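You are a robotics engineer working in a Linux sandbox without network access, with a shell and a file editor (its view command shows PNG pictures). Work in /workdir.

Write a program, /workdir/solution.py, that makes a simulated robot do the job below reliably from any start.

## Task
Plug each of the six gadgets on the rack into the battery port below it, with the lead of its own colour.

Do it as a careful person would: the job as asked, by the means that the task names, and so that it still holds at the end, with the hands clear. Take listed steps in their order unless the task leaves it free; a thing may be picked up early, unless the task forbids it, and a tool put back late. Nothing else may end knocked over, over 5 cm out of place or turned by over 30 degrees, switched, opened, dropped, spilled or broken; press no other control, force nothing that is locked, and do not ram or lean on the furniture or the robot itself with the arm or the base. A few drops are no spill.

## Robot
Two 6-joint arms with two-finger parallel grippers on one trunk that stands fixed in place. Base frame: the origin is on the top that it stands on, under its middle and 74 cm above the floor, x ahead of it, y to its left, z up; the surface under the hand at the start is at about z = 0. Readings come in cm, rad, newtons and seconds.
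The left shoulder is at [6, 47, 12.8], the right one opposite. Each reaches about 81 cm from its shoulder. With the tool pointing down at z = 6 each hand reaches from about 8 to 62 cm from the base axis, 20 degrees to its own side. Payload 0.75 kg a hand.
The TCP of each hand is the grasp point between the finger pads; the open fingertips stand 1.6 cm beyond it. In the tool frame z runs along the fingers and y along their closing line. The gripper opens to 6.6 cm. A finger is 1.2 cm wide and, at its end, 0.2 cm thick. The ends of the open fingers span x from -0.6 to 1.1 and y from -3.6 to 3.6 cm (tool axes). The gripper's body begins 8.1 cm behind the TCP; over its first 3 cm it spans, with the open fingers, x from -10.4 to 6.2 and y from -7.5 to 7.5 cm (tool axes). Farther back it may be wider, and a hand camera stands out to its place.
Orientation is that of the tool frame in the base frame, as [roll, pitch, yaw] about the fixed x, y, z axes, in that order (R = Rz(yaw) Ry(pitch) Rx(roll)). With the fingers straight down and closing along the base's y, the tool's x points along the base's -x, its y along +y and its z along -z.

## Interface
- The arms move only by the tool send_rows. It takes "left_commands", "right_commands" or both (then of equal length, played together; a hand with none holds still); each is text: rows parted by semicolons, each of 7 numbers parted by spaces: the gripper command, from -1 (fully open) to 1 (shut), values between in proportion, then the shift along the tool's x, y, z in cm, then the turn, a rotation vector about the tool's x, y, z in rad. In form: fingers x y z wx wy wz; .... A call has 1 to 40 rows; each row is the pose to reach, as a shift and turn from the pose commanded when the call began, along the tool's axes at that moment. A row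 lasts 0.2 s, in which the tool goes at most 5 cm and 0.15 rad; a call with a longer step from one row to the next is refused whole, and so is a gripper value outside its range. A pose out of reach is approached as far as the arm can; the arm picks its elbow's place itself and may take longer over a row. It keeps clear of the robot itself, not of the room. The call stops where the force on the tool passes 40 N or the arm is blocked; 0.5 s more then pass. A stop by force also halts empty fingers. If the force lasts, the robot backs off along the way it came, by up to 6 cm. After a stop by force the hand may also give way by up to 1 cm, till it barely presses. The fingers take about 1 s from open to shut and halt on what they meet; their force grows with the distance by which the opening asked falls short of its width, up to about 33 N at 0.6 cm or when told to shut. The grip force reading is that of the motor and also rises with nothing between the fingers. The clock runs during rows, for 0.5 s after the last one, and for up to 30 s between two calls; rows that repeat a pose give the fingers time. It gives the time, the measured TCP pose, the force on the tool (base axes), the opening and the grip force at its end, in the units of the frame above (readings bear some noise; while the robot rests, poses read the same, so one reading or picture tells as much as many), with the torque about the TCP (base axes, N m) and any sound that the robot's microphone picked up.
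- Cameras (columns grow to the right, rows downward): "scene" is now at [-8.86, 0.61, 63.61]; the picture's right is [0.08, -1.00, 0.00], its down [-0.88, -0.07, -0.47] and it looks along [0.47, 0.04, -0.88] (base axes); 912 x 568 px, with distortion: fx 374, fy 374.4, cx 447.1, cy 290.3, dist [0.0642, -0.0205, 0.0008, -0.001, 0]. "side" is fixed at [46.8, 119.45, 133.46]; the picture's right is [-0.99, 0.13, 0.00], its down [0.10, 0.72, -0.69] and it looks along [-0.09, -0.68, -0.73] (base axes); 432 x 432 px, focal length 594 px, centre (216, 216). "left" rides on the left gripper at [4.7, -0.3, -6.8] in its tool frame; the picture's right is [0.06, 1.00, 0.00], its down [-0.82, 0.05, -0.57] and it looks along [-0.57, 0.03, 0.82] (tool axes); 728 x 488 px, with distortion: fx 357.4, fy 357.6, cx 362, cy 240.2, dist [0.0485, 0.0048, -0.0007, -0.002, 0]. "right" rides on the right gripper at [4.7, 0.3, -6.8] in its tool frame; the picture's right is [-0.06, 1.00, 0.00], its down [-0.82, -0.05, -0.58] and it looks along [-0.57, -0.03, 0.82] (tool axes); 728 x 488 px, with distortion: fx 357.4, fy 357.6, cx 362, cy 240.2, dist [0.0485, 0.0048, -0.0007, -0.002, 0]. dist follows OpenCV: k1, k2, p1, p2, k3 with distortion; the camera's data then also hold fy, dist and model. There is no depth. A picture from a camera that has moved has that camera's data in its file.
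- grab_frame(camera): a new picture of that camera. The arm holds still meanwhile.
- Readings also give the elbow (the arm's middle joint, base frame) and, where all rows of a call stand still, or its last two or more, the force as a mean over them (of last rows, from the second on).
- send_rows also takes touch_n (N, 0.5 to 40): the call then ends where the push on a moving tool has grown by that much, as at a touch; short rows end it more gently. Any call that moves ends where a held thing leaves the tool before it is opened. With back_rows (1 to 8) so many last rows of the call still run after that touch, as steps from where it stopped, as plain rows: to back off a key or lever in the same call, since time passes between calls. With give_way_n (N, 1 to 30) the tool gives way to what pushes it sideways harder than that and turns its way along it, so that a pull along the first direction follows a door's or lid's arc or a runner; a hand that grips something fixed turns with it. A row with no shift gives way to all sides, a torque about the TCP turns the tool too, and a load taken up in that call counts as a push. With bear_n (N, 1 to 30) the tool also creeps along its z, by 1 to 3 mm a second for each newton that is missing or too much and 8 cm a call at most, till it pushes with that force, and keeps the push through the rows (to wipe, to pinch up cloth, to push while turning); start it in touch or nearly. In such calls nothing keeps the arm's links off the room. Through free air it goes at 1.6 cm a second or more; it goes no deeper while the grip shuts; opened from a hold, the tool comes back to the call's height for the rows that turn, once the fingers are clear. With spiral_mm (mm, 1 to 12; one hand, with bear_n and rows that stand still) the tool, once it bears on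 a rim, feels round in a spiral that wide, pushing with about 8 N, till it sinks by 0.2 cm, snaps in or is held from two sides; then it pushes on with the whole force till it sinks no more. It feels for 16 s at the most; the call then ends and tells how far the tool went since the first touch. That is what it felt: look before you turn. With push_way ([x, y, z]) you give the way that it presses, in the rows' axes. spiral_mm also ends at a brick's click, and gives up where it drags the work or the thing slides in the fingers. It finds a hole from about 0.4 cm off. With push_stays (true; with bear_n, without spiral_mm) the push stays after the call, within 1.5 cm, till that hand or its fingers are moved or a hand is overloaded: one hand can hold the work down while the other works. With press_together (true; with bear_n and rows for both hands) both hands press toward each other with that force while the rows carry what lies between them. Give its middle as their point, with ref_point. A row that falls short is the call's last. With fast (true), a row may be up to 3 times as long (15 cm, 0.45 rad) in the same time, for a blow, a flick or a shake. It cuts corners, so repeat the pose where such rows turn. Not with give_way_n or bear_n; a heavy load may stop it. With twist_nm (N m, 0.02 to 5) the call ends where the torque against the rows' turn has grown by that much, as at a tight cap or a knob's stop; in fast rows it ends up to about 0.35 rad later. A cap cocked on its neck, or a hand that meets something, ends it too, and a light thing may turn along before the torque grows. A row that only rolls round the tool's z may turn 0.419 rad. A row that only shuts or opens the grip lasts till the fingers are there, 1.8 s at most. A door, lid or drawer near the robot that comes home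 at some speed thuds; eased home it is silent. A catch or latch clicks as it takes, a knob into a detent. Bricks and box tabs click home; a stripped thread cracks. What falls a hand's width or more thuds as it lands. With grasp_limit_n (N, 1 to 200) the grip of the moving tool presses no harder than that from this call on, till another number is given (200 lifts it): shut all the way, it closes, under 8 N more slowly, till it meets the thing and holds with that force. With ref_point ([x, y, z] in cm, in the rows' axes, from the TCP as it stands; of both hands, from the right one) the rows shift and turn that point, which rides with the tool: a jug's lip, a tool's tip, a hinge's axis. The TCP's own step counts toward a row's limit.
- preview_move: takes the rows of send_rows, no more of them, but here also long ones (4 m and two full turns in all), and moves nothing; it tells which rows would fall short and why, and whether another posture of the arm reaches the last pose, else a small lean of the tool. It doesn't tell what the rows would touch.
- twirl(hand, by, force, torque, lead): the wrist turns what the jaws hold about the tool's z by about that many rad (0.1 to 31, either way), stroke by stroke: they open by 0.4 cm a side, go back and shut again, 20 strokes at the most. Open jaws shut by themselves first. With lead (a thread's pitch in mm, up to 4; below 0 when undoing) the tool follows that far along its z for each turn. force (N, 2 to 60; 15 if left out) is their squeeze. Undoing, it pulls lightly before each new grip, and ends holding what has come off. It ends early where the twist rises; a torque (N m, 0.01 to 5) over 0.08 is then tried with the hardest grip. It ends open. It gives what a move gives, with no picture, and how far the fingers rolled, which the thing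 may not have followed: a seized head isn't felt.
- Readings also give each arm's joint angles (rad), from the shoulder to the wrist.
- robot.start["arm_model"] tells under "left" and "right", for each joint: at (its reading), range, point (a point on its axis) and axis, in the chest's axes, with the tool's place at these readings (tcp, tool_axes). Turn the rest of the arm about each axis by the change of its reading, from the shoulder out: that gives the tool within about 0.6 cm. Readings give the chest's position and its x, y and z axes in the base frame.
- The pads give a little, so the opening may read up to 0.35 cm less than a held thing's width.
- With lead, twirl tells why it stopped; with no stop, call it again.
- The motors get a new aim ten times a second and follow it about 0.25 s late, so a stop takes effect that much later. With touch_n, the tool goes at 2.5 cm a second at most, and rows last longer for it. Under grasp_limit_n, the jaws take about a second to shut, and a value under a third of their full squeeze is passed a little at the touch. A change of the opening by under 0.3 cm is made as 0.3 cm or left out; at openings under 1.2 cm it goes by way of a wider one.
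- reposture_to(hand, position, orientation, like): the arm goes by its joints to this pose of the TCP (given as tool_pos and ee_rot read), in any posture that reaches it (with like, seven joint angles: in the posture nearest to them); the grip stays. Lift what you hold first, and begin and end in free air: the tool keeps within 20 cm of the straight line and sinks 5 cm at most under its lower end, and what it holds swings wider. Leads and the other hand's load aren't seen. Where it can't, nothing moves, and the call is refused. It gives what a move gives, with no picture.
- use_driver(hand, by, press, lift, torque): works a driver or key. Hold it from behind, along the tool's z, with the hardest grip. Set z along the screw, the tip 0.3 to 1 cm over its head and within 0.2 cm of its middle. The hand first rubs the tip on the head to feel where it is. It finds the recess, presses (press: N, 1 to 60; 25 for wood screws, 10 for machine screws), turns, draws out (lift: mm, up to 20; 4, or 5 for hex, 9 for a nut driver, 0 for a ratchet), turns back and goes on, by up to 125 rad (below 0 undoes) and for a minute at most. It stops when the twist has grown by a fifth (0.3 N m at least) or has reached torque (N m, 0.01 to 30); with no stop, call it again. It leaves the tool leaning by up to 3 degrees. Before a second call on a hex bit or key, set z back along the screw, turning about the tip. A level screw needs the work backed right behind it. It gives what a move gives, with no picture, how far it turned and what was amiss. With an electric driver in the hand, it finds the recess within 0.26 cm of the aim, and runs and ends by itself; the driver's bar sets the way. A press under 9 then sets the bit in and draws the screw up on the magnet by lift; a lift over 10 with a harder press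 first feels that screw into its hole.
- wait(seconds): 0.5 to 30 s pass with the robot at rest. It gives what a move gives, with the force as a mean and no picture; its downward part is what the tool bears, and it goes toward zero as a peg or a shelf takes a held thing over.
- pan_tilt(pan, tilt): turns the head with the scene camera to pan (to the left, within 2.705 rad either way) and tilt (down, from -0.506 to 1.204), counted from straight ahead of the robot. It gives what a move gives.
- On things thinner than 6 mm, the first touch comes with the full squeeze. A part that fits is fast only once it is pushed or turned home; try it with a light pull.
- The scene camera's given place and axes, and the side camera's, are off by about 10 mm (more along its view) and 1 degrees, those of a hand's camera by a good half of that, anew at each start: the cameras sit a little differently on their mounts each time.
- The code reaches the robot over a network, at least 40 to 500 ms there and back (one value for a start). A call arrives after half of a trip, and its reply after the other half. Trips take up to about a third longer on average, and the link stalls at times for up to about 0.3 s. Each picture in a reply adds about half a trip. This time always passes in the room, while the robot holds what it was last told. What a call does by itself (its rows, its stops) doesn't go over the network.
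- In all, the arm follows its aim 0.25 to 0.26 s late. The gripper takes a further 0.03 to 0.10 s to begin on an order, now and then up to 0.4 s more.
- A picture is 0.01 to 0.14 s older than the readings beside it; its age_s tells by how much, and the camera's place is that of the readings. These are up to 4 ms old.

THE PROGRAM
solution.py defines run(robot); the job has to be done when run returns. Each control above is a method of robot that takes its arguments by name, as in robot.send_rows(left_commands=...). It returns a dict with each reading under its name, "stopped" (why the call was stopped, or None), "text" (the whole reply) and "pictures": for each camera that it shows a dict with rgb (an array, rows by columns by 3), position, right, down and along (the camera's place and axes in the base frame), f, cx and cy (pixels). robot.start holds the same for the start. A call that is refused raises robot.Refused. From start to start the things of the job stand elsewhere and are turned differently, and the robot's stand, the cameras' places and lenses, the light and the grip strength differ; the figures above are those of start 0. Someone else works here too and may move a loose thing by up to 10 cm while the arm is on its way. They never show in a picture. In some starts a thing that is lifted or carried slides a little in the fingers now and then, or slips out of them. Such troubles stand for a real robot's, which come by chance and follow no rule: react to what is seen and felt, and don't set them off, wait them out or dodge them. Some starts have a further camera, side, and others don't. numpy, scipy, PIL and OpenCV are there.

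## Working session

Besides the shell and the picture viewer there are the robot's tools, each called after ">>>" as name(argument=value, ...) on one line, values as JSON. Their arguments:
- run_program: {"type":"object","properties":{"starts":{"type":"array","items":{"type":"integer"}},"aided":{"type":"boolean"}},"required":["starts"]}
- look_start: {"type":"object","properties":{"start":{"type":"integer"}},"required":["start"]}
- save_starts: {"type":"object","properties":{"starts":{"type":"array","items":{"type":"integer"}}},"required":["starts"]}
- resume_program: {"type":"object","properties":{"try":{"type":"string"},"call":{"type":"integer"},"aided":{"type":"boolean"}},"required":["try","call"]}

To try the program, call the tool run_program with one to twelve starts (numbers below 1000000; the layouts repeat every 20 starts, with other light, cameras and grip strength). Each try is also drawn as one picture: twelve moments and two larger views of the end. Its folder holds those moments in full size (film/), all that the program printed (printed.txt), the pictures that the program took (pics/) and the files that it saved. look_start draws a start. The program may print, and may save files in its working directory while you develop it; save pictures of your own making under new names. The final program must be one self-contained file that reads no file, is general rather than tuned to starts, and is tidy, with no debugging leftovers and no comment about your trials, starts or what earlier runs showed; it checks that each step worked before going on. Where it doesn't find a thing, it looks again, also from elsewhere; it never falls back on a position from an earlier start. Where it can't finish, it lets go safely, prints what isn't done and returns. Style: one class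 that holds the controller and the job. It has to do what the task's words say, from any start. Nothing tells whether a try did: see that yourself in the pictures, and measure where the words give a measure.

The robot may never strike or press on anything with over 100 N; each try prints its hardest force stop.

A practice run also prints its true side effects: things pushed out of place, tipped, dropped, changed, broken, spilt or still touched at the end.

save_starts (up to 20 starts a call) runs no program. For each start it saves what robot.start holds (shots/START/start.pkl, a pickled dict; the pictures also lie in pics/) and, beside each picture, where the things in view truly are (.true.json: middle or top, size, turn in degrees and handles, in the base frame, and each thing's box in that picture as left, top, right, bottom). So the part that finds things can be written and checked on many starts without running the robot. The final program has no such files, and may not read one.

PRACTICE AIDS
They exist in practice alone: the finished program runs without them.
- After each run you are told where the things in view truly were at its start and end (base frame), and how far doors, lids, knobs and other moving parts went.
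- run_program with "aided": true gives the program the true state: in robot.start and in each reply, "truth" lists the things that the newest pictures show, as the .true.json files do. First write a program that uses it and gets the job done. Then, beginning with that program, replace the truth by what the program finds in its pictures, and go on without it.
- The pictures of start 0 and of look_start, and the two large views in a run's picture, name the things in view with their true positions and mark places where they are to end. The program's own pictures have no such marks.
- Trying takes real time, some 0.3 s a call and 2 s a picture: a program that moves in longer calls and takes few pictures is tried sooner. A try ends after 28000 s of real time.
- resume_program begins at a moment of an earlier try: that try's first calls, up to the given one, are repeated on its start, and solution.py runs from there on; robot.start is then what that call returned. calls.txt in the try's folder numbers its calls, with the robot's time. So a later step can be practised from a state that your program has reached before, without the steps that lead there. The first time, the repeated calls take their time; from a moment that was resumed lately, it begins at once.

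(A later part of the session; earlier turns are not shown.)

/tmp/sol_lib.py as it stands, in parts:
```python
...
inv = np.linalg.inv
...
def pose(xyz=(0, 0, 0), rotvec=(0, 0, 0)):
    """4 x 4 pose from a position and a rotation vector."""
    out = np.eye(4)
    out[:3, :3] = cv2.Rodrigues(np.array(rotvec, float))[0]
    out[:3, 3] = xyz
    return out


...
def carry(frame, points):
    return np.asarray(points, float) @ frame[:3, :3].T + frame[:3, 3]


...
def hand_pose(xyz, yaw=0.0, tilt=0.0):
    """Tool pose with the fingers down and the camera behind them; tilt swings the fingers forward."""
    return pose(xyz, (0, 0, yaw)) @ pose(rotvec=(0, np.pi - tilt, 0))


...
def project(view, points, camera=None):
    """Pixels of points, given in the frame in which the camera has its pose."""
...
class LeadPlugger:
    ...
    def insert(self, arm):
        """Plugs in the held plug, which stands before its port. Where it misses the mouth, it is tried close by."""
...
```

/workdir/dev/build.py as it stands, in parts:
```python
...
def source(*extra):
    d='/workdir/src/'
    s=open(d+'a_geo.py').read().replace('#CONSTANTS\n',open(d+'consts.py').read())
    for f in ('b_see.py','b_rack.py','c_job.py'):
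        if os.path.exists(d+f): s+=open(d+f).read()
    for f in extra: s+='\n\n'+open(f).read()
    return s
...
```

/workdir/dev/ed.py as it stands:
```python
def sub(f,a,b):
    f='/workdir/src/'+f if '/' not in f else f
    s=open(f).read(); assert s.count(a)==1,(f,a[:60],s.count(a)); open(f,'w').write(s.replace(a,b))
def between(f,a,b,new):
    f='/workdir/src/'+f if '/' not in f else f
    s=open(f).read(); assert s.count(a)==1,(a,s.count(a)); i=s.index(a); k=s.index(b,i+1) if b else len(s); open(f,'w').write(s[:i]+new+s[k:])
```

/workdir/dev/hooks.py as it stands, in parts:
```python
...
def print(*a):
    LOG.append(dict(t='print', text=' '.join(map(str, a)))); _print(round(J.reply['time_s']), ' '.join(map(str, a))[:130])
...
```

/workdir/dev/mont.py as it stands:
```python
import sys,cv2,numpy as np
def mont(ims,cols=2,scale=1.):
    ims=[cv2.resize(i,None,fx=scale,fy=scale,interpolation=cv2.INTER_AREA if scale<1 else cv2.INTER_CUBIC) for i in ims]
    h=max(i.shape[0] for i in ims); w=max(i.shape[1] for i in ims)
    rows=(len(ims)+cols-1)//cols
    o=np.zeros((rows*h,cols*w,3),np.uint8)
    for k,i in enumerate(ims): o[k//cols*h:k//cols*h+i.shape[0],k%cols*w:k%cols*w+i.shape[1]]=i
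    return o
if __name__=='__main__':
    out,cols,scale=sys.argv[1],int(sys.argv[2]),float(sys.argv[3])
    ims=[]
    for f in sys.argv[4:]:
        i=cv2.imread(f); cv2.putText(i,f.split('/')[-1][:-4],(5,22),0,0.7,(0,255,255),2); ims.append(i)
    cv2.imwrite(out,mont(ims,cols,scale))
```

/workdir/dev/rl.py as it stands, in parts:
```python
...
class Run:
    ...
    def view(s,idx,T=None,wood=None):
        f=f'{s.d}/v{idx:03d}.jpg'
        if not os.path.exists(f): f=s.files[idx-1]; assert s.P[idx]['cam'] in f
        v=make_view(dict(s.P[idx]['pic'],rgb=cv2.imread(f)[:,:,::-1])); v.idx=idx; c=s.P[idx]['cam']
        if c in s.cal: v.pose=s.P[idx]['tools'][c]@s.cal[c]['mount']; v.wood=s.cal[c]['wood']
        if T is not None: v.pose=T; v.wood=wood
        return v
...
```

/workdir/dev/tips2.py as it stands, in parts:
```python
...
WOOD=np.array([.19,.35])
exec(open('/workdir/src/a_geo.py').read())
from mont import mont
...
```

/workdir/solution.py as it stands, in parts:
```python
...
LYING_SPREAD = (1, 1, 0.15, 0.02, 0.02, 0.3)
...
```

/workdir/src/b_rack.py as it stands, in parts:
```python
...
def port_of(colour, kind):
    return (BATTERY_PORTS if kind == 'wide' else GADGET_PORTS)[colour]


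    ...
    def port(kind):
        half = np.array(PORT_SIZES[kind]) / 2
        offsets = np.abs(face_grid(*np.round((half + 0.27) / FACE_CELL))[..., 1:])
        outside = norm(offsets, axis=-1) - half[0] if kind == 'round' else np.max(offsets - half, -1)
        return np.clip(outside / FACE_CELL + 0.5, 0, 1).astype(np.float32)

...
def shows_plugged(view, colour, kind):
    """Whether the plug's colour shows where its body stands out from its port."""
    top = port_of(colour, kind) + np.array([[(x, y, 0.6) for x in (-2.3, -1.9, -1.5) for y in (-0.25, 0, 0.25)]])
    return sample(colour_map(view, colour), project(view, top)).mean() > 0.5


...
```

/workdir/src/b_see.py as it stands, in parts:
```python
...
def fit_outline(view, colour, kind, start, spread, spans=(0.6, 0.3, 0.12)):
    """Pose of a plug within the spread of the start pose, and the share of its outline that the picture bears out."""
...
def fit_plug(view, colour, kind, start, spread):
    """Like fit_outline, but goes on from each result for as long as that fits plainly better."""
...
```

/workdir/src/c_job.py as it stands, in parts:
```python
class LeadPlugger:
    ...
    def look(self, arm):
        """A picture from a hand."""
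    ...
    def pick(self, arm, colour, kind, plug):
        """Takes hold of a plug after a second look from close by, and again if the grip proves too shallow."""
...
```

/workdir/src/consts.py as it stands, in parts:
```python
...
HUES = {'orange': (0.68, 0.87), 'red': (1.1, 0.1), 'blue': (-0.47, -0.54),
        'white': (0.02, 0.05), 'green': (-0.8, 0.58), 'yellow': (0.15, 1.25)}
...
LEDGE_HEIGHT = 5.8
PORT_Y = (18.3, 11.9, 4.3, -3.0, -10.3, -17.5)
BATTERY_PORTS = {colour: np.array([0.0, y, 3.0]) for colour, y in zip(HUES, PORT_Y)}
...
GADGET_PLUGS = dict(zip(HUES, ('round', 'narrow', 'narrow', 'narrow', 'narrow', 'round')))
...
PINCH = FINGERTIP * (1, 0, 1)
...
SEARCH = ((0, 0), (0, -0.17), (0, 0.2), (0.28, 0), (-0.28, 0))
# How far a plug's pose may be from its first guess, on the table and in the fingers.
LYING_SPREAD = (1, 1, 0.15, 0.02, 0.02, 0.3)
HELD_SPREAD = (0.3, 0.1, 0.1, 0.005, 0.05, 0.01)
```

```bash
cd /workdir && sed -n 1,480p src/c_job.py
```

```text
class LeadPlugger:
    """Moves the two arms and does the job. Poses are in the rack frame, where nothing else is said."""

    def __init__(self, robot):
        self.robot = robot
        self.arms = [self.make_arm(name, side) for name, side in (('left', 1), ('right', -1))]
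        self.rack = self.head = None
        self.plugged = set()
        self.expected = {}
        self.troubles = RuntimeError, robot.Refused
        self.note(robot.start)
        for arm in self.arms:
            arm.aim = arm.read

    def make_arm(self, name, side):
        start = self.robot.start
        chain = make_chain(start['arm_model'][name], np.array(start['chest position'], float))
        return SimpleNamespace(name=name, side=side, chain=chain, q=chain.at, offsets=np.zeros(6), rack=np.eye(4),
                               mount=None, wood=WOOD, opening=FULL_OPENING, held=None, on_rack=False,
                               bracing=False, aim_known=False)

    def other(self, arm):
        return self.arms[arm.side > 0]

    # -------------------------------------------------------------------------------------------------- moving

    def note(self, reply):
        """Takes over the readings of a reply, and follows by ear whether a held plug sits in its port."""
        self.reply = reply
        for arm in self.arms:
            turn = Rotation.from_euler('xyz', reply[f'{arm.name}_ee_rot']).as_rotvec()
            arm.read = pose(reply[f'{arm.name}_tool_pos'], turn)
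            rough = np.array(reply[f'{arm.name}_joint angles'], float)[arm.chain.joints]
            exact = inverse(arm.chain, arm.read, rough)
            arm.q = rough if exact is None else exact
            arm.width = reply[f'{arm.name}_width']
            if arm.held and arm.held.at_port:
                for sound in re.findall('snap|pop', reply.get('heard') or ''):
                    (self.plugged.add if sound == 'snap' else self.plugged.discard)(arm.held.end)

    @staticmethod
    def tool(arm, q=None):
        """Where the tool truly is at the joint readings q."""
        return inv(arm.rack) @ forward(arm.chain, (arm.q if q is None else q) + arm.offsets)

    @staticmethod
    def joints(arm, goal, near=None):
        """Joint readings at which the tool truly has the pose; None where it is out of reach."""
        chain, goal = arm.chain, arm.rack @ goal
        shoulder, elbow, wrist = chain.points[[1, 2, 4]]
        out = carry(goal @ inv(chain.tool), wrist) - shoulder
        if norm(out) > norm(elbow - shoulder) + norm(wrist - elbow) - 1.5:
            return None
        if near is None:
            swing = np.arctan2(out[1], out[0]) - np.arctan2(*(wrist - shoulder)[1::-1])
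            near = chain.at.copy()
            near[0] += swing * chain.axes[0, 2]
            near[5] += (heading(goal @ inv(chain.tool)) - swing) * chain.axes[5, 2]
            near[5] = (near[5] + np.pi) % (2 * np.pi) - np.pi
        q = inverse(chain, goal, near + arm.offsets)
        if q is None:
            return None
        q = q - arm.offsets
        return q if np.all((q > chain.limits[:, 0] + 0.06) & (q < chain.limits[:, 1] - 0.06)) else None

    def route(self, arm, goals, speed):
        """Times and joint readings along straight lines through the goals.

        The wrist turns the way round that it can. Where a pose is out of reach, the fingers lean away from the
        shoulder by as much as it takes.
        """
        here = before = self.tool(arm)
        shoulder = carry(inv(arm.rack), arm.chain.points[1])
        times, path, lean = [0], [arm.q], 0
        for goal in goals:
            way = gap(here, goal)
            if abs(path[-1][5] + way[5] * arm.chain.axes[5, 2]) > np.pi:
                way[3:] *= 1 - 2 * np.pi / norm(way[3:])
            steps = int(max(norm(way[:3]) / 2, norm(way[3:]) / 0.1)) + 1
            for part in np.outer(np.arange(1, steps + 1) / steps, way):
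                wanted = moved(here, part[:3], part[3:])
                axis = np.cross(wanted[:3, 3] - shoulder, (0, 0, 1))
                for lean in np.arange(max(0, lean - 0.15), 0.01 + max(0, wanted[2, 3] - 4) / 20, 0.05):
                    leaning = moved(wanted, turn=axis / norm(axis) * lean)
                    q = self.joints(arm, leaning, path[-1])
                    if q is not None:
                        break
                else:
                    raise RuntimeError(f'the {arm.name} hand cannot reach {wanted[:3, 3].round(1)}')
                step = gap(before, leaning)
                times.append(times[-1] + max(norm(step[:3]) / speed, norm(step[3:]) / 0.55, 1e-3))
                path.append(q)
                before = leaning
            here = goal
        return np.array(times), np.array(path)

    def move(self, arm, *goals, speed=16, calm=False, **options):
        """Moves the tool through the goals. A calm move is smoothed over the swing of a hanging lead."""
        times, path = self.route(arm, goals, speed)
        clock = np.linspace(0, times[-1], int(times[-1] / ROW_TIME) + 2)
        path = np.transpose([np.interp(clock, times, joint) for joint in path.T])
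        for rows in (5, 6) if calm else (2,):
            path = np.transpose([np.convolve(np.pad(joint, rows - 1, 'edge'), np.ones(rows) / rows, 'valid')
                                 for joint in path.T])
        lead = self.aimed(arm) - arm.q - softness(arm.chain, arm.q)[0]
        kept, aims = np.clip(lead, -0.025, 0.025) * (times[-1] < 0.7), []
        for last, q in zip(path, path[1:]):
            sag, band = softness(arm.chain, q)
            lead = np.clip(lead + (q - last) * band / 0.001, np.minimum(kept, -band), np.maximum(kept, band))
            aims.append(forward(arm.chain, q + sag + lead))
        for first in range(0, len(aims), 36):
            halt = self.send(arm, aims[first:first + 36], **options)
            if halt:
                raise RuntimeError(halt)
        if norm(gap(self.tool(arm), self.tool(arm, path[-1]))[:3]) > 3:
            arm.aim_known = False
            raise RuntimeError(f'the {arm.name} hand has not arrived')

    @staticmethod
    def aimed(arm):
        """The joint angles at which the motors aim."""
        q = inverse(arm.chain, arm.aim, arm.q)
        return arm.q if q is None else q

    def press(self, arm, goal, force=(0, 0, 0)):
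        """Aims the soft joints so far past the goal that the fingertips, held back there, push with the force.

        A wiggle frees the joints from their friction. What would bend them too far to last is added as a short shove.
        """
        q = self.joints(arm, goal, arm.q)
        if q is None:
            raise RuntimeError(f'the {arm.name} hand cannot reach the rack')
        sag, band = softness(arm.chain, q)
        jacobian = forward(arm.chain, q, True)[1]
        force, lever = arm.rack[:3, :3] @ force, (arm.rack @ goal)[:3, :3] @ PINCH
        bend = jacobian.T @ np.r_[force, np.cross(lever, force)] / 100 / STIFFNESS
        shove = bend * (1 - BEND_LIMIT / max(BEND_LIMIT, np.abs(bend).max()))
        start, end = self.aimed(arm), q + sag + bend - shove
        path = list(np.linspace(start, end, int(np.abs(end - start).max() / 0.015) + 3)[1:])
        if force.any():
            path += [end + (band + 0.004) * part for part in (1, -1, 1, -0.8, 0.5, 0)]
        if shove.any():
            path += [end + shove + (band + 0.004) * part for part in (0, 1, -1, 0.5, 0)] + [end]
        self.send(arm, [forward(arm.chain, q) for q in path], fast=bool(shove.any()))

    def send(self, arm, aims, **options):
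        """Sends poses, given as the robot reads them, as rows. Gives the reason if they were cut short."""
        rows = [arm.aim]
        for aim in aims:
            last, way = rows[-1], gap(rows[-1], aim)
            steps = int(max(norm(way[:3]) / 4.8, norm(way[3:]) / 0.135) / (3 if options.get('fast') else 1)) + 1
            rows += [moved(last, way[:3] * k / steps, way[3:] * k / steps) for k in range(1, steps + 1)]
        grip = 1 - 2 * arm.opening / FULL_OPENING
        text = ';'.join(' '.join(f'{value:.5f}' for value in (grip, *twist(inv(arm.aim) @ row))) for row in rows[1:])
        self.note(self.robot.send_rows(**{f'{arm.name}_commands': text}, **options))
        short = re.search(r'as far as the arm can: row (\d+).*', self.reply['text'])
        arm.aim = rows[int(short[1]) if short else -1]
        arm.aim_known &= not short
        if self.reply['stopped']:
            for each in self.arms:
                each.aim, each.aim_known, each.bracing = each.read, False, False
        return self.reply['stopped'] or short and f'the {arm.name} hand went only {short[0]}'

    def resync(self, arm, aim=None):
        """After a stop the robot's aim is not known; in free air, this sets it anew, by default to where the tool is."""
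        if not arm.aim_known:
            aim = arm.read if aim is None else aim
            angles = Rotation.from_matrix(aim[:3, :3]).as_euler('xyz')
            like = np.array(self.reply[f'{arm.name}_joint angles'], float)
            like[arm.chain.joints] = inverse(arm.chain, aim, arm.q)
            self.note(self.robot.reposture_to(hand=arm.name, position=aim[:3, 3].tolist(), orientation=angles.tolist(),
                                              like=like.tolist()))
            arm.aim, arm.aim_known = aim, True

    def set_fingers(self, arm, opening):
        arm.opening = opening
        self.send(arm, [arm.aim] * 2)

    def park(self, *arms):
        """Takes hands up and out to their own sides, clear of the table's middle and of the head's view."""
        for arm in arms:
            here = self.tool(arm)
            goal = inv(arm.rack) @ hand_pose((30, 48 * arm.side, 24))
            if norm(gap(here, goal)[:3]) > 4:
                try:
                    self.move(arm, moved(here, (0, 0, max(0, 18 - here[2, 3]))), goal, speed=20)
                except RuntimeError:
                    arm.aim_known = False
            self.resync(arm, arm.rack @ goal)

    # ------------------------------------------------------------------------------------------------- looking

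    def grab(self, camera):
        return make_view(self.robot.grab_frame(camera=camera)['pictures'][camera])

    def find_rack(self):
        """Places the rack and the head's camera in the base frame, by the rack's marks."""
        def placed(x):
            return rough @ pose((x[0], x[1], 0), (0, 0, x[2]))

        def camera(x):
            return view.given @ pose(x[3:6], x[6:])

        for pan, tilt in ((0, 1.0), (0.1, 0.95), (-0.1, 1.05)):
            self.robot.pan_tilt(pan=pan, tilt=tilt)
            self.note(self.robot.wait(seconds=1.5))
            view = self.grab('scene')
            rough = spot_rack(view)
            view.pose = inv(rough) @ view.given
            view.wood = table_colour(view)
            points, pixels = sight_rack(view, (1.5, 0.6, 0.3), (1, 1, 1.5, 0.02, 0.02, 0.02), 0.7)
            if len(points) >= 4:
                break
        else:
            raise RuntimeError('the rack does not show in the head camera')
        x = solve(lambda x: (project(view, points, inv(placed(x)) @ camera(x)) - pixels) / 0.4, np.zeros(9),
                  (9, 9, 1, 0.7, 0.7, 2, 0.012, 0.012, 0.012))
        self.rack = placed(x)
        view.pose = inv(self.rack) @ camera(x)
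        self.head = SimpleNamespace(view=view, shift=np.eye(4))

    def overview(self):
        """A picture from the head. If the rack has moved, its frame goes along."""
        view, first = self.grab('scene'), self.head.view
        step = inv(self.head.shift) @ rack_shift(first, view, self.head.shift)
        self.head.shift, self.rack = self.head.shift @ step, self.rack @ step
        for arm in self.arms:
            arm.rack = arm.rack @ step
        view.pose, view.wood = inv(self.head.shift) @ first.pose, first.wood
        return view

    def look(self, arm):
        """A picture from a hand."""
        view = self.grab(arm.name)
        if arm.mount is None:
            arm.mount = arm.given_mount = inv(arm.read) @ view.given
        view.q = arm.q
        view.pose, view.wood = self.tool(arm) @ arm.mount, arm.wood
        return view

    def survey(self, arm):
        """Looks at the rack from several places, to learn where it stands and how the arm's readings err."""
        arm.rack, arm.errors, arm.sightings, arm.fingertips = self.rack, np.zeros(15), [], None
        arm.opening = FULL_OPENING
        middle, views = carry(inv(self.rack), (self.rack[0, 3], 0, 0))[1] * arm.side, []
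        stations = ((-12, max(9, middle + 14), 13, -0.2, 0.5, 0), (-8, 21, 8, -0.45, 0.25, -0.15),
                    (-5, 13, 13, 0.15, 0.2, 0.2), (-5, (13 + middle) / 2, 6, 0.3, 0.2, 0),
                    (-4, middle - 2, 11, -0.1, 0.35, -0.25), (-4, middle + 1, 5, 0, 0.2, 0),
                    (-9, 9, 11, -0.5, 0.45, 0.1), (-4, 16, 5, 0, 0.2, 0))
        for x, y, z, yaw, tilt, roll in stations:
            goal = moved(hand_pose((x, y * arm.side, z), yaw * arm.side, tilt), turn=(roll * arm.side, 0, 0))
            if self.joints(arm, goal) is None:
                continue
            self.move(arm, goal)
            views.append(self.look(arm))
            points, pixels = sight_rack(views[-1], (2, 1, 0.4) if arm.sightings else (5, 2, 1, 0.4))
            if len(points) >= (3 if arm.sightings else 5):
                arm.sightings.append((views[-1], points, pixels))
                self.calibrate(arm)
        if len(arm.sightings) < 4:
            raise RuntimeError(f'the rack does not show in the {arm.name} camera')
        arm.wood = np.median([table_colour(view) for view, _, _ in arm.sightings], 0)
        for _ in range(2):
            arm.fingertips = spot_fingertips(views, arm.mount)
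            self.calibrate(arm)

    def calibrate(self, arm):
        """Fits the rack's pose, the joints' offsets and the camera's mount to what the hand has seen."""
        def misfit(x):
            arm.rack = moved(self.rack, x[:3], (0, 0, x[3]))
            arm.offsets = np.r_[0, x[4:9]]
            arm.mount = moved(arm.given_mount, x[9:12], x[12:])
            errors = [(project(view, points, self.tool(arm, view.q) @ arm.mount) - pixels) / 1.5
                      for view, points, pixels in arm.sightings]
            if arm.fingertips is not None:
                tips = FINGERTIP * [(1, -1, 1), (1, 1, 1)]
                errors.append((project(arm.sightings[0][0], tips, arm.mount) - arm.fingertips) / 1.5)
            return np.vstack(errors)

        arm.errors = solve(misfit, arm.errors, (3, 3, 0.4, 0.1, 0.015, 0.015, 0.05, 0.05, 0.05) + (0.7,) * 3 + (0.01,) * 3)
        return misfit(arm.errors)

    # ------------------------------------------------------------------------------------------------- picking

    @staticmethod
    def candidates(view, colour):
        """Poses at which the head's picture may show a loose plug; of equally likely ones, the farthest first."""
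        found = spot_plugs(view, colour, (-2, 0, 1), (32, 62), 4)
        found.sort(key=lambda one: -one.score - 0.03 * one.pose[0, 3])
        return [one.pose for one in found]

    @staticmethod
    def grasp_pose(plug):
        """Tool pose at which the fingertips straddle a lying plug; beside the rack, the hand leans away from it."""
        x, y, z = carry(plug, (-0.2, 0, 0))
        lean = np.interp(abs(y) - RACK_HALF_WIDTH, (-1, 0, 3, 4, 6.5, 8), (0, 0.22, 0.22, 0.15, 0.15, 0)) * (x > -2)
        hand = hand_pose((x, y, z - GRIP_DEPTH + lean / 3), heading(plug), PICK_TILT)
        return moved(hand, turn=(-lean * np.sign(y), 0, 0)) @ pose(-PINCH)

    def reaches(self, arm, *points):
        """Whether the hand can hold a level plug at all of these points."""
        return all(norm((carry(arm.rack, point) - arm.chain.points[0])[:2]) > 15
                   and self.joints(arm, self.grasp_pose(pose(point))) is not None for point in points)

    def serves(self, arm, colour):
        """Whether the hand can work at a gadget's ports and before them, and leaves room for the other on the rack."""
        port, beyond = BATTERY_PORTS[colour], np.array([0, -arm.side, 0])
        return port @ beyond < 6 and self.reaches(arm, port + beyond, GADGET_PORTS[colour] + beyond,
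                                                  port + LOOSE_END + 3 * beyond)

    def fetch(self, colour, kind):
        """Finds a plug and takes it up. Gives the arm that holds it, or None if it is not to be seen."""
        def guesses():
            if (colour, kind) in self.expected:
                self.overview()
                yield self.expected.pop((colour, kind))
            self.park(*self.arms)
            yield from self.candidates(self.overview(), colour)

        for guess in guesses():
            able = [arm for arm in self.arms if self.reaches(arm, guess[:3, 3])]
            if not able:
                continue
            arm = max(able, key=lambda arm: (self.serves(arm, colour),
                                             carry(self.rack, BATTERY_PORTS[colour])[1] * arm.side))
            self.park(self.other(arm))
            plug = self.hover(arm, colour, kind, guess)
            if plug is not None:
                self.pick(arm, colour, kind, plug)
                return arm
        return None

    def hover(self, arm, colour, kind, guess):
        """Looks down on a place. Gives the pose of the plug if it lies there, or sticks in its port close by."""
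        arm.opening = FULL_OPENING
        goal = hand_pose((*guess[:2, 3], 12.5), 0, -0.1) @ pose((1.5, 0, 0))
        self.move(arm, moved(goal, (0, 0, 3)), goal)
        self.resync(arm)
        view, fits = self.look(arm), []
        for found in spot_plugs(view, colour, (*guess[:2, 3], rest_height(guess)), (12, 12), 5):
            plug, share = fit_plug(view, colour, kind, found.pose, LYING_SPREAD)
            rival = 0.55
            if kind == 'wide':
                rival = max(rival, fit_outline(view, colour, GADGET_PLUGS[colour], found.pose, LYING_SPREAD)[1])
            if share > rival:
                fits.append((share, plug))
        plug, share = fit_outline(view, colour, kind, pose(port_of(colour, kind) - (1.7, 0, 0)), STUCK_SPREAD)
        return max(fits, key=lambda fit: fit[0], default=(share, plug if share > 0.6 else None))[1]

    def pick(self, arm, colour, kind, plug):
        """Takes hold of a plug after a second look from close by, and again if the grip proves too shallow."""
        opening = arm.opening = BODIES[kind][1] + 1.1
        self.move(arm, *(self.grasp_pose(plug) @ pose((0, 0, -back)) for back in (9, 2)), speed=8)
        plug, share = fit_plug(self.look(arm), colour, kind, plug, LYING_SPREAD)
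        if share < 0.55:
            raise RuntimeError('it has moved')
        grasp, at_port = self.grasp_pose(plug), norm(plug[:3, 3] - port_of(colour, kind) + (1.7, 0, 0)) < 1
        for _ in range(2):
            self.move(arm, moved(grasp, (0, 0, 0.5)), speed=2.5, touch_n=22)
            if arm.held:
                self.set_fingers(arm, opening)
            self.move(arm, grasp, speed=2, touch_n=22)
            self.set_fingers(arm, 0)
            seen = inv(self.tool(arm)) @ plug
            arm.held = SimpleNamespace(end=(colour, kind), colour=colour, kind=kind, at_port=at_port, source=grasp,
                                       pose=pose(seen[:3, 3] * (1, 0, 1), (0, np.arctan2(-seen[2, 0], seen[0, 0]), 0)))
            if abs(arm.width + PAD_GIVE - BODIES[kind][1] - 0.03) > 0.15:
                raise RuntimeError(f'the fingers shut to {arm.width} cm on it')
            if at_port:
                return
            self.move(arm, self.tool(arm) @ pose((0, 0, -3)), speed=6)
            self.check_held(arm, self.look(arm))
            lack = arm.held.pose[2, 3] + GRIP_DEPTH - PINCH[2]
            if lack < 0.35:
                return
            grasp = moved(grasp, (0, 0, -min(lack, 0.5) * 0.7))

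    def check_held(self, arm, view):
        """Measures how the plug sits in the fingers; tells whether it shows there."""
        held, tool = arm.held, self.tool(arm)
        kept = fit_outline(view, *held.end, tool @ held.pose, HELD_SPREAD, (0.25, 0.12))
        slid = fit_plug(view, *held.end, tool @ held.pose, HELD_SPREAD)
        seen, share = slid if slid[1] > kept[1] + 0.13 else kept
        if share > 0.45:
            held.pose = inv(tool) @ seen
        if arm.width < 0.8 or np.any(held.pose[[0, 2], 3] > PINCH[[0, 2]] + (0.6, 0.4)):
            raise RuntimeError('it has slid in the fingers')
        return share > 0.45

    def let_go(self, arm):
        """Frees the fingers from what they hold or bear on, and takes them up and away."""
        if arm.held:
            self.set_fingers(arm, 2.8)
        if arm.on_rack:
            self.press(arm, self.tool(arm))
        arm.held, arm.on_rack, arm.bracing, here = None, False, False, self.tool(arm)
        if here[2, 3] < 14:
            self.move(arm, here @ pose((-0.3, 0, -2)), here @ pose((-0.3, 0, here[2, 3] - 16)), speed=10)

    # ------------------------------------------------------------------------------------------------ carrying

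    def holding(self, arm, xyz):
        """Tool pose that puts the held plug level at a point, facing the rack."""
        return pose(xyz) @ inv(arm.held.pose)

    def lift_lead(self, arm):
        """Lifts the whole lead by the held plug, and takes it back to before the rack."""
        x, y, _ = carry(self.tool(arm), arm.held.pose[:3, 3])
        self.move(arm, self.tool(arm) @ pose((0, 0, -7)), self.holding(arm, (x - 5, y, CARRY_HEIGHT)),
                  self.holding(arm, (min(x - 5, -5), y, CARRY_HEIGHT)), speed=12, calm=True)

    def lay_lead(self, arm, xyz):
        """Takes the held plug to a point so that its hanging lead comes to lie behind it in a U."""
        x, y, z = xyz
        self.move(arm, self.holding(arm, (x, y - 2.5, CARRY_HEIGHT)), speed=12, calm=True)
        points = (x, y - 2.5, 31), (x - 6, y - 2.5, 23), (x - 7, y + 1.5, 10), (x - 5, y + 1.5, z + 1.5), xyz
        self.move(arm, *(self.holding(arm, point) for point in points), speed=9, calm=True)

    def meeting_place(self, colour):
        """The place before the rack, nearest to a gadget's ports, at which both hands reach a plug."""
        spots = [np.array([-6, y, 0.9]) for y in np.arange(-25, 25)
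                 if all(self.reaches(arm, (-6, y - 2 * arm.side, 1)) for arm in self.arms)]
        if not spots:
            raise RuntimeError('no place before the rack is in reach of both hands')
        return min(spots, key=lambda spot: abs(spot[1] - BATTERY_PORTS[colour][1]))

    def hand_over(self, arm):
        """Lays the held lead down for the other hand."""
        spot = self.meeting_place(arm.held.colour)
        self.lift_lead(arm)
        self.lay_lead(arm, spot)
        self.expected[arm.held.end] = pose(spot)
        self.let_go(arm)
        self.park(arm)

    # ------------------------------------------------------------------------------------------------ plugging

    def tip(self, arm):
        """Where the tip of the held plug is."""
        return carry(self.tool(arm) @ arm.held.pose, (BODIES[arm.held.kind][0] / 2 + TIP_LENGTHS[arm.held.kind], 0, 0))

    def tip_at(self, arm, xyz):
        """Tool pose that puts the tip of the held plug at a point."""
        return self.holding(arm, np.subtract(xyz, (BODIES[arm.held.kind][0] / 2 + TIP_LENGTHS[arm.held.kind], 0, 0)))

    def hold_rack(self, arm, port):
        """Bears down on the battery, beside the leads and clear of the hand at the port, against that hand's push."""
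        if not arm.on_rack or carry(self.tool(arm), PINCH)[0] < 1:
            gaps = np.convolve(PORT_Y, (0.5, 0.5), 'valid') - arm.side
            y = min(*gaps, (RACK_HALF_WIDTH - 3) * arm.side, key=lambda y: abs(y - port[1] - 17 * arm.side))
            spot = np.array([2, y, LEDGE_HEIGHT - 0.2])
            x, y, _ = spot - carry(inv(arm.rack), arm.chain.points[1])
            poses = [hand_pose(spot + (0, 0, tilt / 2), np.arctan2(y, x), tilt) @ pose(-PINCH)
                     for tilt in (0.3, 0.45, 0.6, 0.75, 0.9)]
            goal = next((one for one in poses if self.joints(arm, moved(one, (0, 0, 4))) is not None), poses[-1])
            self.let_go(arm)
            self.resync(arm)
            arm.opening, arm.on_rack = 0.3, True
            self.move(arm, goal @ pose((0, 0, -14)), moved(goal, (0, 0, 1.5)))
            self.move(arm, goal, speed=2.5)
        arm.bracing = True
        for force in (HOLD_DOWN, HOLD_BACK):
            self.press(arm, self.tool(arm), force)

    def insert(self, arm):
        """Plugs in the held plug, which stands before its port. Where it misses the mouth, it is tried close by."""
        held, helper = arm.held, self.other(arm)
        held.at_port = True
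        self.expected[held.end] = pose(port_of(*held.end) - (4, 0, 0))
        for count, (y, z) in enumerate(SEARCH):
            self.overview()
            view = self.look(arm)
            if not self.check_held(arm, view) and count:
                raise RuntimeError('it has turned in the fingers')
            port = port_of(*held.end)
            if self.tip(arm)[0] < port[0] - 0.5:
                port = sight_port(view, port) + (0, y, z - AIM_BELOW[held.kind])
                self.set_on(arm, port)
```

```bash
cd /workdir && sed -n 480,640p src/c_job.py; cat dev/rl.py dev/lib.py dev/ed.py
```

```text
                self.set_on(arm, port)
            gave_way = self.push_home(arm, port)
            if held.end in self.plugged:
                return
            if helper.bracing:
                self.press(helper, self.tool(helper), HOLD_DOWN)
                helper.bracing = False
            self.move(arm, self.tip_at(arm, port - (2.6, 0, 0)), speed=3)
            if gave_way:
                raise RuntimeError('it or the rack gives way')
            self.resync(arm)
        raise RuntimeError('it does not go in')

    def set_on(self, arm, port):
        """Sets the tip of the held plug on the port, anew if the soft arm arrives off its middle."""
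        trim = np.zeros(2)
        self.move(arm, self.tip_at(arm, port - (1.1, 0, 0)), speed=3)
        for tolerance in (0.09, 0.11, 0.13, 0.16):
            for depth in (-0.6, -0.25, 0.05):
                self.move(arm, self.tip_at(arm, port + (depth, *trim)), speed=3)
                off = (self.tip(arm) - port)[1:]
                trim -= off * 0.35
            if np.abs(off).max() < tolerance:
                break

    def push_home(self, arm, port):
        """Pushes the held plug harder and harder, till it snaps in or proves to be off the mouth.

        Tells whether the hand went on farther than the plug can go.
        """
        length, helper = TIP_LENGTHS[arm.held.kind], self.other(arm)
        off, depths = self.tip(arm) - port, []
        for force in PUSHES:
            if force > np.interp(abs(port[1]), *UNHELD_PUSH) and not helper.bracing:
                self.hold_rack(helper, port)
            if arm.held.end not in self.plugged:
                self.press(arm, self.tip_at(arm, port + (max(off[0], 0) + 0.25, *off[1:] / 2)), (force, 0, 0))
            off = self.tip(arm) - port
            depths.append(off[0])
            missed = force >= 15 and off[0] < min(0.2 + length / 6, depths[0] + 0.07)
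            if arm.held.end in self.plugged or missed or off[0] > length + 0.5:
                break
        self.press(arm, self.tool(arm))
        return off[0] > length + 0.5

    def connect(self, colour, kind):
        """Plugs in one end of a lead."""
        arm = self.fetch(colour, kind)
        if arm and kind == 'wide' and not self.serves(arm, colour):
            self.hand_over(arm)
            arm = self.fetch(colour, kind)
        if arm is None:
            raise RuntimeError('it is not to be seen')
        if kind == 'wide' and not arm.held.at_port:
            self.lift_lead(arm)
            self.lay_lead(arm, BATTERY_PORTS[colour] - (4.5, 0, 0))
            self.expected[colour, GADGET_PLUGS[colour]] = pose(BATTERY_PORTS[colour] + LOOSE_END)
        elif not arm.held.at_port:
            self.move(arm, moved(self.tool(arm), (0, 0, 5)), self.holding(arm, GADGET_PORTS[colour] - (9, 0, -1)),
                      self.holding(arm, GADGET_PORTS[colour] - (4.8, 0, 0)), speed=8)
        self.insert(arm)
        self.let_go(self.other(arm))
        self.park(self.other(arm))
        self.let_go(arm)

    def put_down(self, arm):
        """Lays the held plug back where it was, or before the rack; one that stood on its edge is laid flat."""
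        held, (x, y, z) = arm.held, self.tip(arm)
        if held.at_port and x > port_of(*held.end)[0] - 0.5:
            return
        if not held.at_port and norm(gap(self.tool(arm), held.source)[:3]) < 8:
            if arm.width + PAD_GIVE < BODIES[held.kind][1] - 0.12:
                self.roll_over(arm)
            else:
                self.move(arm, moved(held.source, (0, 0, 0.3)), speed=5)
        elif held.kind != 'wide':
            spot = BATTERY_PORTS[held.colour] + LOOSE_END + (0, 0, 0.5)
            self.move(arm, self.tip_at(arm, (min(x, -6), y, z)), self.holding(arm, spot), speed=8)
        elif z > 12:
            self.lay_lead(arm, np.array([-6, np.clip(y, -18, 18), 0.9]))
        elif x < 0:
            self.move(arm, self.holding(arm, (-6, y, z)), self.holding(arm, (-6, y, 1.2)), speed=6)

    def roll_over(self, arm):
        """Turns the held plug about its length, just over the table, so far that it falls flat when let go."""
        plug, grasp = self.tool(arm) @ arm.held.pose, inv(arm.held.pose)
        ways = [moved(plug, (0, 0, 0.7)) @ pose(rotvec=(roll, 0, 0)) @ grasp for roll in (-0.85, 0.85)]
        goal = min(ways, key=lambda way: (self.joints(arm, way) is None, way[0, 3] - way[1, 3] / 2))
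        self.move(arm, moved(self.tool(arm), (0, 0, 1)), goal, speed=3)

    def recover(self):
        """After a step has failed, puts down what a hand holds and takes both hands up."""
        for arm in sorted(self.arms, key=lambda arm: not arm.on_rack):
            if arm.held and arm.width > 0.8 and arm.held.end not in self.plugged:
                with suppress(*self.troubles):
                    self.put_down(arm)
            for _ in range(2):
                with suppress(*self.troubles):
                    self.let_go(arm)

    def plan(self):
        """The ends in their order.

        A plugged lead sags to the right, so the work goes from right to left. A lead that has to change hands to the
        right of its own ports does so first, while the table is free there.
        """
        view, left = self.overview(), self.arms[0]
        early = [(colour, 'wide') for colour in HUES if self.meeting_place(colour)[1] < BATTERY_PORTS[colour][1] - 2
                 and not self.reaches(left, *(guess[:3, 3] for guess in self.candidates(view, colour)[:1]))]
        return early + [(colour, kind) for colour in reversed(HUES) for kind in ('wide', GADGET_PLUGS[colour])]

    def work_on(self, colour, kind):
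        """Tries a few times to plug in one end, if it is its turn."""
        for _ in range(3):
            if (colour, kind) in self.plugged or kind != 'wide' and (colour, 'wide') not in self.plugged:
                return
            try:
                self.connect(colour, kind)
            except self.troubles as trouble:
                print(f'{colour} {kind} plug: {trouble}')
                self.recover()

    def run(self):
        try:
            self.park(*self.arms)
            self.find_rack()
            for arm in self.arms:
                self.survey(arm)
                self.park(arm)
            ends = self.plan()
            for _ in range(2):
                for end in ends:
                    self.work_on(*end)
                self.park(*self.arms)
                view = self.overview()
                self.plugged = {end for end in self.plugged if shows_plugged(view, *end)}
        except self.troubles as trouble:
            print(f'Cannot go on: {trouble}')
        missing = [f'{colour} {kind} plug' for colour in HUES for kind in ('wide', GADGET_PLUGS[colour])
                   if (colour, kind) not in self.plugged]
        print('Not plugged in: ' + ', '.join(missing) if missing else 'All six gadgets are plugged in.')
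from lib import *
import os
KIND={v:k for k,v in BODIES.items()}
class Run:
    def __init__(s,d):
        s.d=d=d if '/' in d else glob.glob(f'/workdir/runs/{d}')[0]; s.name=os.path.basename(d).replace('start','')
        s.L=pickle.load(open(d+'/log.pkl','rb')); s.P={l['idx']:l for l in s.L if l['t']=='pic'}
        s.files=sorted([f for f in glob.glob(d+'/pics/*.png')+glob.glob(d+'/pics/*.jpg') if not os.path.basename(f).startswith('000')],key=lambda f:int(os.path.basename(f).split('_')[0]))
        s.cal={l['arm']:l for l in s.L if l['t']=='cal'}; s.fits=[l for l in s.L if l['t']=='fit']
    def view(s,idx,T=None,wood=None):
        f=f'{s.d}/v{idx:03d}.jpg'
        if not os.path.exists(f): f=s.files[idx-1]; assert s.P[idx]['cam'] in f
        v=make_view(dict(s.P[idx]['pic'],rgb=cv2.imread(f)[:,:,::-1])); v.idx=idx; c=s.P[idx]['cam']
        if c in s.cal: v.pose=s.P[idx]['tools'][c]@s.cal[c]['mount']; v.wood=s.cal[c]['wood']
        if T is not None: v.pose=T; v.wood=wood
        return v
def fitcrop(v,colour,size,T,text,half=75,zoom=2):
    o=plug_outline(size,carry(inv(T),v.pose[:3,3]),colour=='white'); off,pl=plug_edges(v,colour,T,o,.12)
    return label(crop(v,project(v,T[:3,3]),half,[(project(v,carry(T,o[0]+o[1]*off[:,None]))[pl>.2],(255,0,255)),(project(v,carry(T,o[0])),(255,255,0))],zoom),text)
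import sys,pickle,time,json,glob; sys.path.insert(0,'/workdir/dev')
from build import source
from mont import mont
open('/tmp/sol_lib.py','w').write(source())
exec(compile(source(),'/tmp/sol_lib.py','exec'))
np.set_printoptions(precision=2,suppress=True,linewidth=200)
def crop(view,centre,half,pts=(),zoom=4,flip=True,gain=1):
    c=np.round(centre).astype(int)
    im=cv2.warpAffine(np.clip(view.rgb[:,:,::-1]*gain,0,255).astype(np.uint8),np.array([[zoom,0,(half-c[0])*zoom],[0,zoom,(half-c[1])*zoom]],float),(int(2*half*zoom),)*2,flags=cv2.INTER_CUBIC)
    for P,col in pts:
        for p in np.reshape(P,(-1,2)): cv2.circle(im,tuple(np.round((p-c+half)*zoom).astype(int)),1,col,-1)
    return im[::-1,::-1].copy() if flip else im
def label(im,t,sc=.5):
    cv2.putText(im,t,(3,15),0,sc,(0,255,255),1); return im
def sub(f,a,b):
    f='/workdir/src/'+f if '/' not in f else f
    s=open(f).read(); assert s.count(a)==1,(f,a[:60],s.count(a)); open(f,'w').write(s.replace(a,b))
def between(f,a,b,new):
    f='/workdir/src/'+f if '/' not in f else f
    s=open(f).read(); assert s.count(a)==1,(a,s.count(a)); i=s.index(a); k=s.index(b,i+1) if b else len(s); open(f,'w').write(s[:i]+new+s[k:])
```

```bash
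cd /workdir && grep -l "other arm" runs/01*/calls.txt runs/01*/printed.txt; cat > /tmp/q.py <<'E'
import sys; sys.path.insert(0,'/workdir/dev')
from rl import *
for d in sorted(glob.glob('/workdir/runs/01[345]*')):
    try: R=Run(d)
    except Exception as e: continue
    step=None
    for l in R.L:
        if l['t']=='step': step=(l['colour'],l['kind'])
        if l['t']=='send':
            t=l['reply']['text']
            if 'other arm' in t:
                m=re.search(r'as far as.*',t)
                print(R.name,step,l['arm'],l['by'],round(l['reply']['time_s']),m and m[0][:150],l['tool'][:3,3])
    seen=set()
    for l in R.L:
        if l['t']=='step': step=(l['colour'],l['kind'])
        if l['t']=='send' and l['by']=='hold_rack' and (step,l['arm']) not in seen and l.get('force'):
            seen.add((step,l['arm']))
            y=carry(l['tool'],PINCH)[1]
            if abs(y-BATTERY_PORTS[step[0]][1])<13: print('   ',R.name,step,l['arm'],round(y,1),'rack y',R.cal['left']['rack'][:2,3])
E
python3 /tmp/q.py
```

```text
015_2 ('blue', 'wide') left hold_rack 560 as far as the arm can: row 5 (row 5: the arm would meet the other arm; short by 0.5 cm and 0.0 rad) [ 2.07 14.17  7.67]
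    015_2 ('blue', 'wide') left 14.1 rack y [ 34.34 -12.99]
```

```bash
cd /workdir && cat > /tmp/e.py <<'E'
import sys; sys.path.insert(0,'/workdir/dev')
from ed import *
sub('consts.py',"""# How far a plug's pose may be from its first guess, on the table and in the fingers.
""","""# How far a plug's pose may be from its first guess: on the table, in the fingers and part way in its port.
""")
sub('consts.py',"HELD_SPREAD = (0.3, 0.1, 0.1, 0.005, 0.05, 0.01)\n","HELD_SPREAD = (0.3, 0.1, 0.1, 0.005, 0.05, 0.01)\nSTUCK_SPREAD = (0.4, 0.2, 0.1, 0.02, 0.05, 0.05)\n")
sub('b_rack.py',"project(view, top)).mean() > 0.5","project(view, top)).mean() > 0.72")
between('c_job.py',"            gaps = np.convolve(PORT_Y","            goal = next((one for one in poses","""            free = [BATTERY_PORTS[colour][1] for colour in HUES if (colour, GADGET_PLUGS[colour]) not in self.plugged]
            free += list(np.convolve(PORT_Y, (0.5, 0.5), 'valid') - arm.side)
            spot = np.array([2, min(free, key=lambda y: abs(y - port[1] - 17 * arm.side)), LEDGE_HEIGHT - 0.2])
            x, y, _ = spot - carry(inv(arm.rack), arm.chain.points[1])
            poses = [hand_pose(spot + (0, 0, tilt / 2), np.arctan2(y, x), tilt) @ pose(-PINCH)
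                     for tilt in np.arange(0.3 if abs(spot[1] - port[1]) > 13 else 0.6, 1, 0.15)]
""")
E
python3 /tmp/e.py; cat > /tmp/q.py <<'E'
import sys; sys.path.insert(0,'/workdir/dev')
from rl import *
neg=[];pos=[]
for d in sorted(glob.glob('/workdir/runs/015*')):
    R=Run(d); done=set(); step=None
    for l in R.L:
        if l['t']=='step': step=(l['colour'],l['kind'])
        if l['t']=='fit' and l['by']=='hover':
            idx,T,w=l['views'][0]
            if idx in done: continue
            done.add(idx); v=R.view(idx,T,w); c,k=step
            p,s=fit_outline(v,c,k,pose(port_of(c,k)-(1.7,0,0)),STUCK_SPREAD); neg.append((round(s,2),R.name,idx,c,k))
            if k!='wide':
                p,s=fit_outline(v,c,'wide',pose(port_of(c,'wide')-(1.7,0,0)),STUCK_SPREAD); pos.append((round(s,2),R.name,idx,c,(p[:3,3]-port_of(c,'wide')).round(2).tolist()))
print(sorted(neg)[::-1][:8]); print(len(pos)); print(sorted(pos)[::6])
E
python3 /tmp/q.py
```

```text
[(np.float64(0.82), '015_54', 45, 'yellow', 'wide'), (0.0, '015_56', 94, 'orange', 'round'), (0.0, '015_56', 88, 'orange', 'wide'), (0.0, '015_56', 82, 'red', 'narrow'), (0.0, '015_56', 76, 'blue', 'narrow'), (0.0, '015_56', 70, 'blue', 'wide'), (0.0, '015_56', 64, 'white', 'narrow'), (0.0, '015_56', 58, 'white', 'wide')]
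72
[(np.float64(0.67), '015_37', 98, 'orange', [-1.12, 0.12, -0.14]), (np.float64(0.73), '015_44', 110, 'orange', [-1.19, 0.05, -0.06]), (np.float64(0.78), '015_47', 37, 'yellow', [-1.39, -0.08, 0.12]), (np.float64(0.84), '015_56', 82, 'red', [-1.19, 0.05, -0.02]), (np.float64(0.86), '015_45', 82, 'red', [-1.3, 0.07, 0.02]), (np.float64(0.88), '015_56', 64, 'white', [-1.09, 0.02, -0.08]), (np.float64(0.9), '015_45', 64, 'white', [-1.13, 0.05, -0.09]), (np.float64(0.91), '015_37', 70, 'blue', [-1.28, -0.01, 0.12]), (np.float64(0.92), '015_53', 41, 'yellow', [-1.55, -0.09, 0.13]), (np.float64(0.93), '015_49', 42, 'green', [-1.17, 0.07, 0.06]), (np.float64(0.93), '015_53', 85, 'blue', [-1.58, 0.0, 0.09]), (np.float64(0.95), '015_37', 54, 'white', [-1.28, -0.0, 0.01])]/tmp/sol_lib.py:314: RuntimeWarning: invalid value encountered in divide
  share = np.clip(blue / np.percentile(blue[:, :window], 70) * 1.4, 0, 1) * (1 + share) / 2
```

```bash
cd /workdir && cat > /tmp/e.py <<'E'
import sys; sys.path.insert(0,'/workdir/dev')
from ed import *
sub('a_geo.py' if 'np.percentile(blue' in open('/workdir/src/a_geo.py').read() else 'b_see.py',"blue / np.percentile(blue[:, :window], 70) * 1.4","blue / max(1, np.percentile(blue[:, :window], 70)) * 1.4")
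sub('c_job.py',"""        view, fits = self.look(arm), []
""","""        view = self.look(arm)
        fits = [(None, 0.55), fit_outline(view, colour, kind, pose(port_of(colour, kind) - (1.7, 0, 0)), STUCK_SPREAD)]
""")
between('c_job.py',"            plug, share = fit_plug(view, colour, kind, found.pose","    def pick(","""            plug, share = fit_plug(view, colour, kind, found.pose, LYING_SPREAD)
            if kind != 'wide' or share > fit_outline(view, colour, GADGET_PLUGS[colour], found.pose, LYING_SPREAD)[1]:
                fits.append((plug, share))
        return max(fits, key=lambda fit: fit[1])[0]

""")
E
python3 /tmp/e.py; python3 dev/build.py dev/hooks.py dev/full.py; grep -n "def hover" -A16 solution.py
```

```text
868:    def hover(self, arm, colour, kind, guess):
869-        """Looks down on a place. Gives the pose of the plug if it lies there, or sticks in its port close by."""
870-        arm.opening = FULL_OPENING
871-        goal = hand_pose((*guess[:2, 3], 12.5), 0, -0.1) @ pose((1.5, 0, 0))
872-        self.move(arm, moved(goal, (0, 0, 3)), goal)
873-        self.resync(arm)
874-        view = self.look(arm)
875-        fits = [(None, 0.55), fit_outline(view, colour, kind, pose(port_of(colour, kind) - (1.7, 0, 0)), STUCK_SPREAD)]
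876-        for found in spot_plugs(view, colour, (*guess[:2, 3], rest_height(guess)), (12, 12), 5):
877-            plug, share = fit_plug(view, colour, kind, found.pose, LYING_SPREAD)
878-            if kind != 'wide' or share > fit_outline(view, colour, GADGET_PLUGS[colour], found.pose, LYING_SPREAD)[1]:
879-                fits.append((plug, share))
880-        return max(fits, key=lambda fit: fit[1])[0]
881-
882-    def pick(self, arm, colour, kind, plug):
883-        """Takes hold of a plug after a second look from close by, and again if the grip proves too shallow."""
884-        opening = arm.opening = BODIES[kind][1] + 1.1
```

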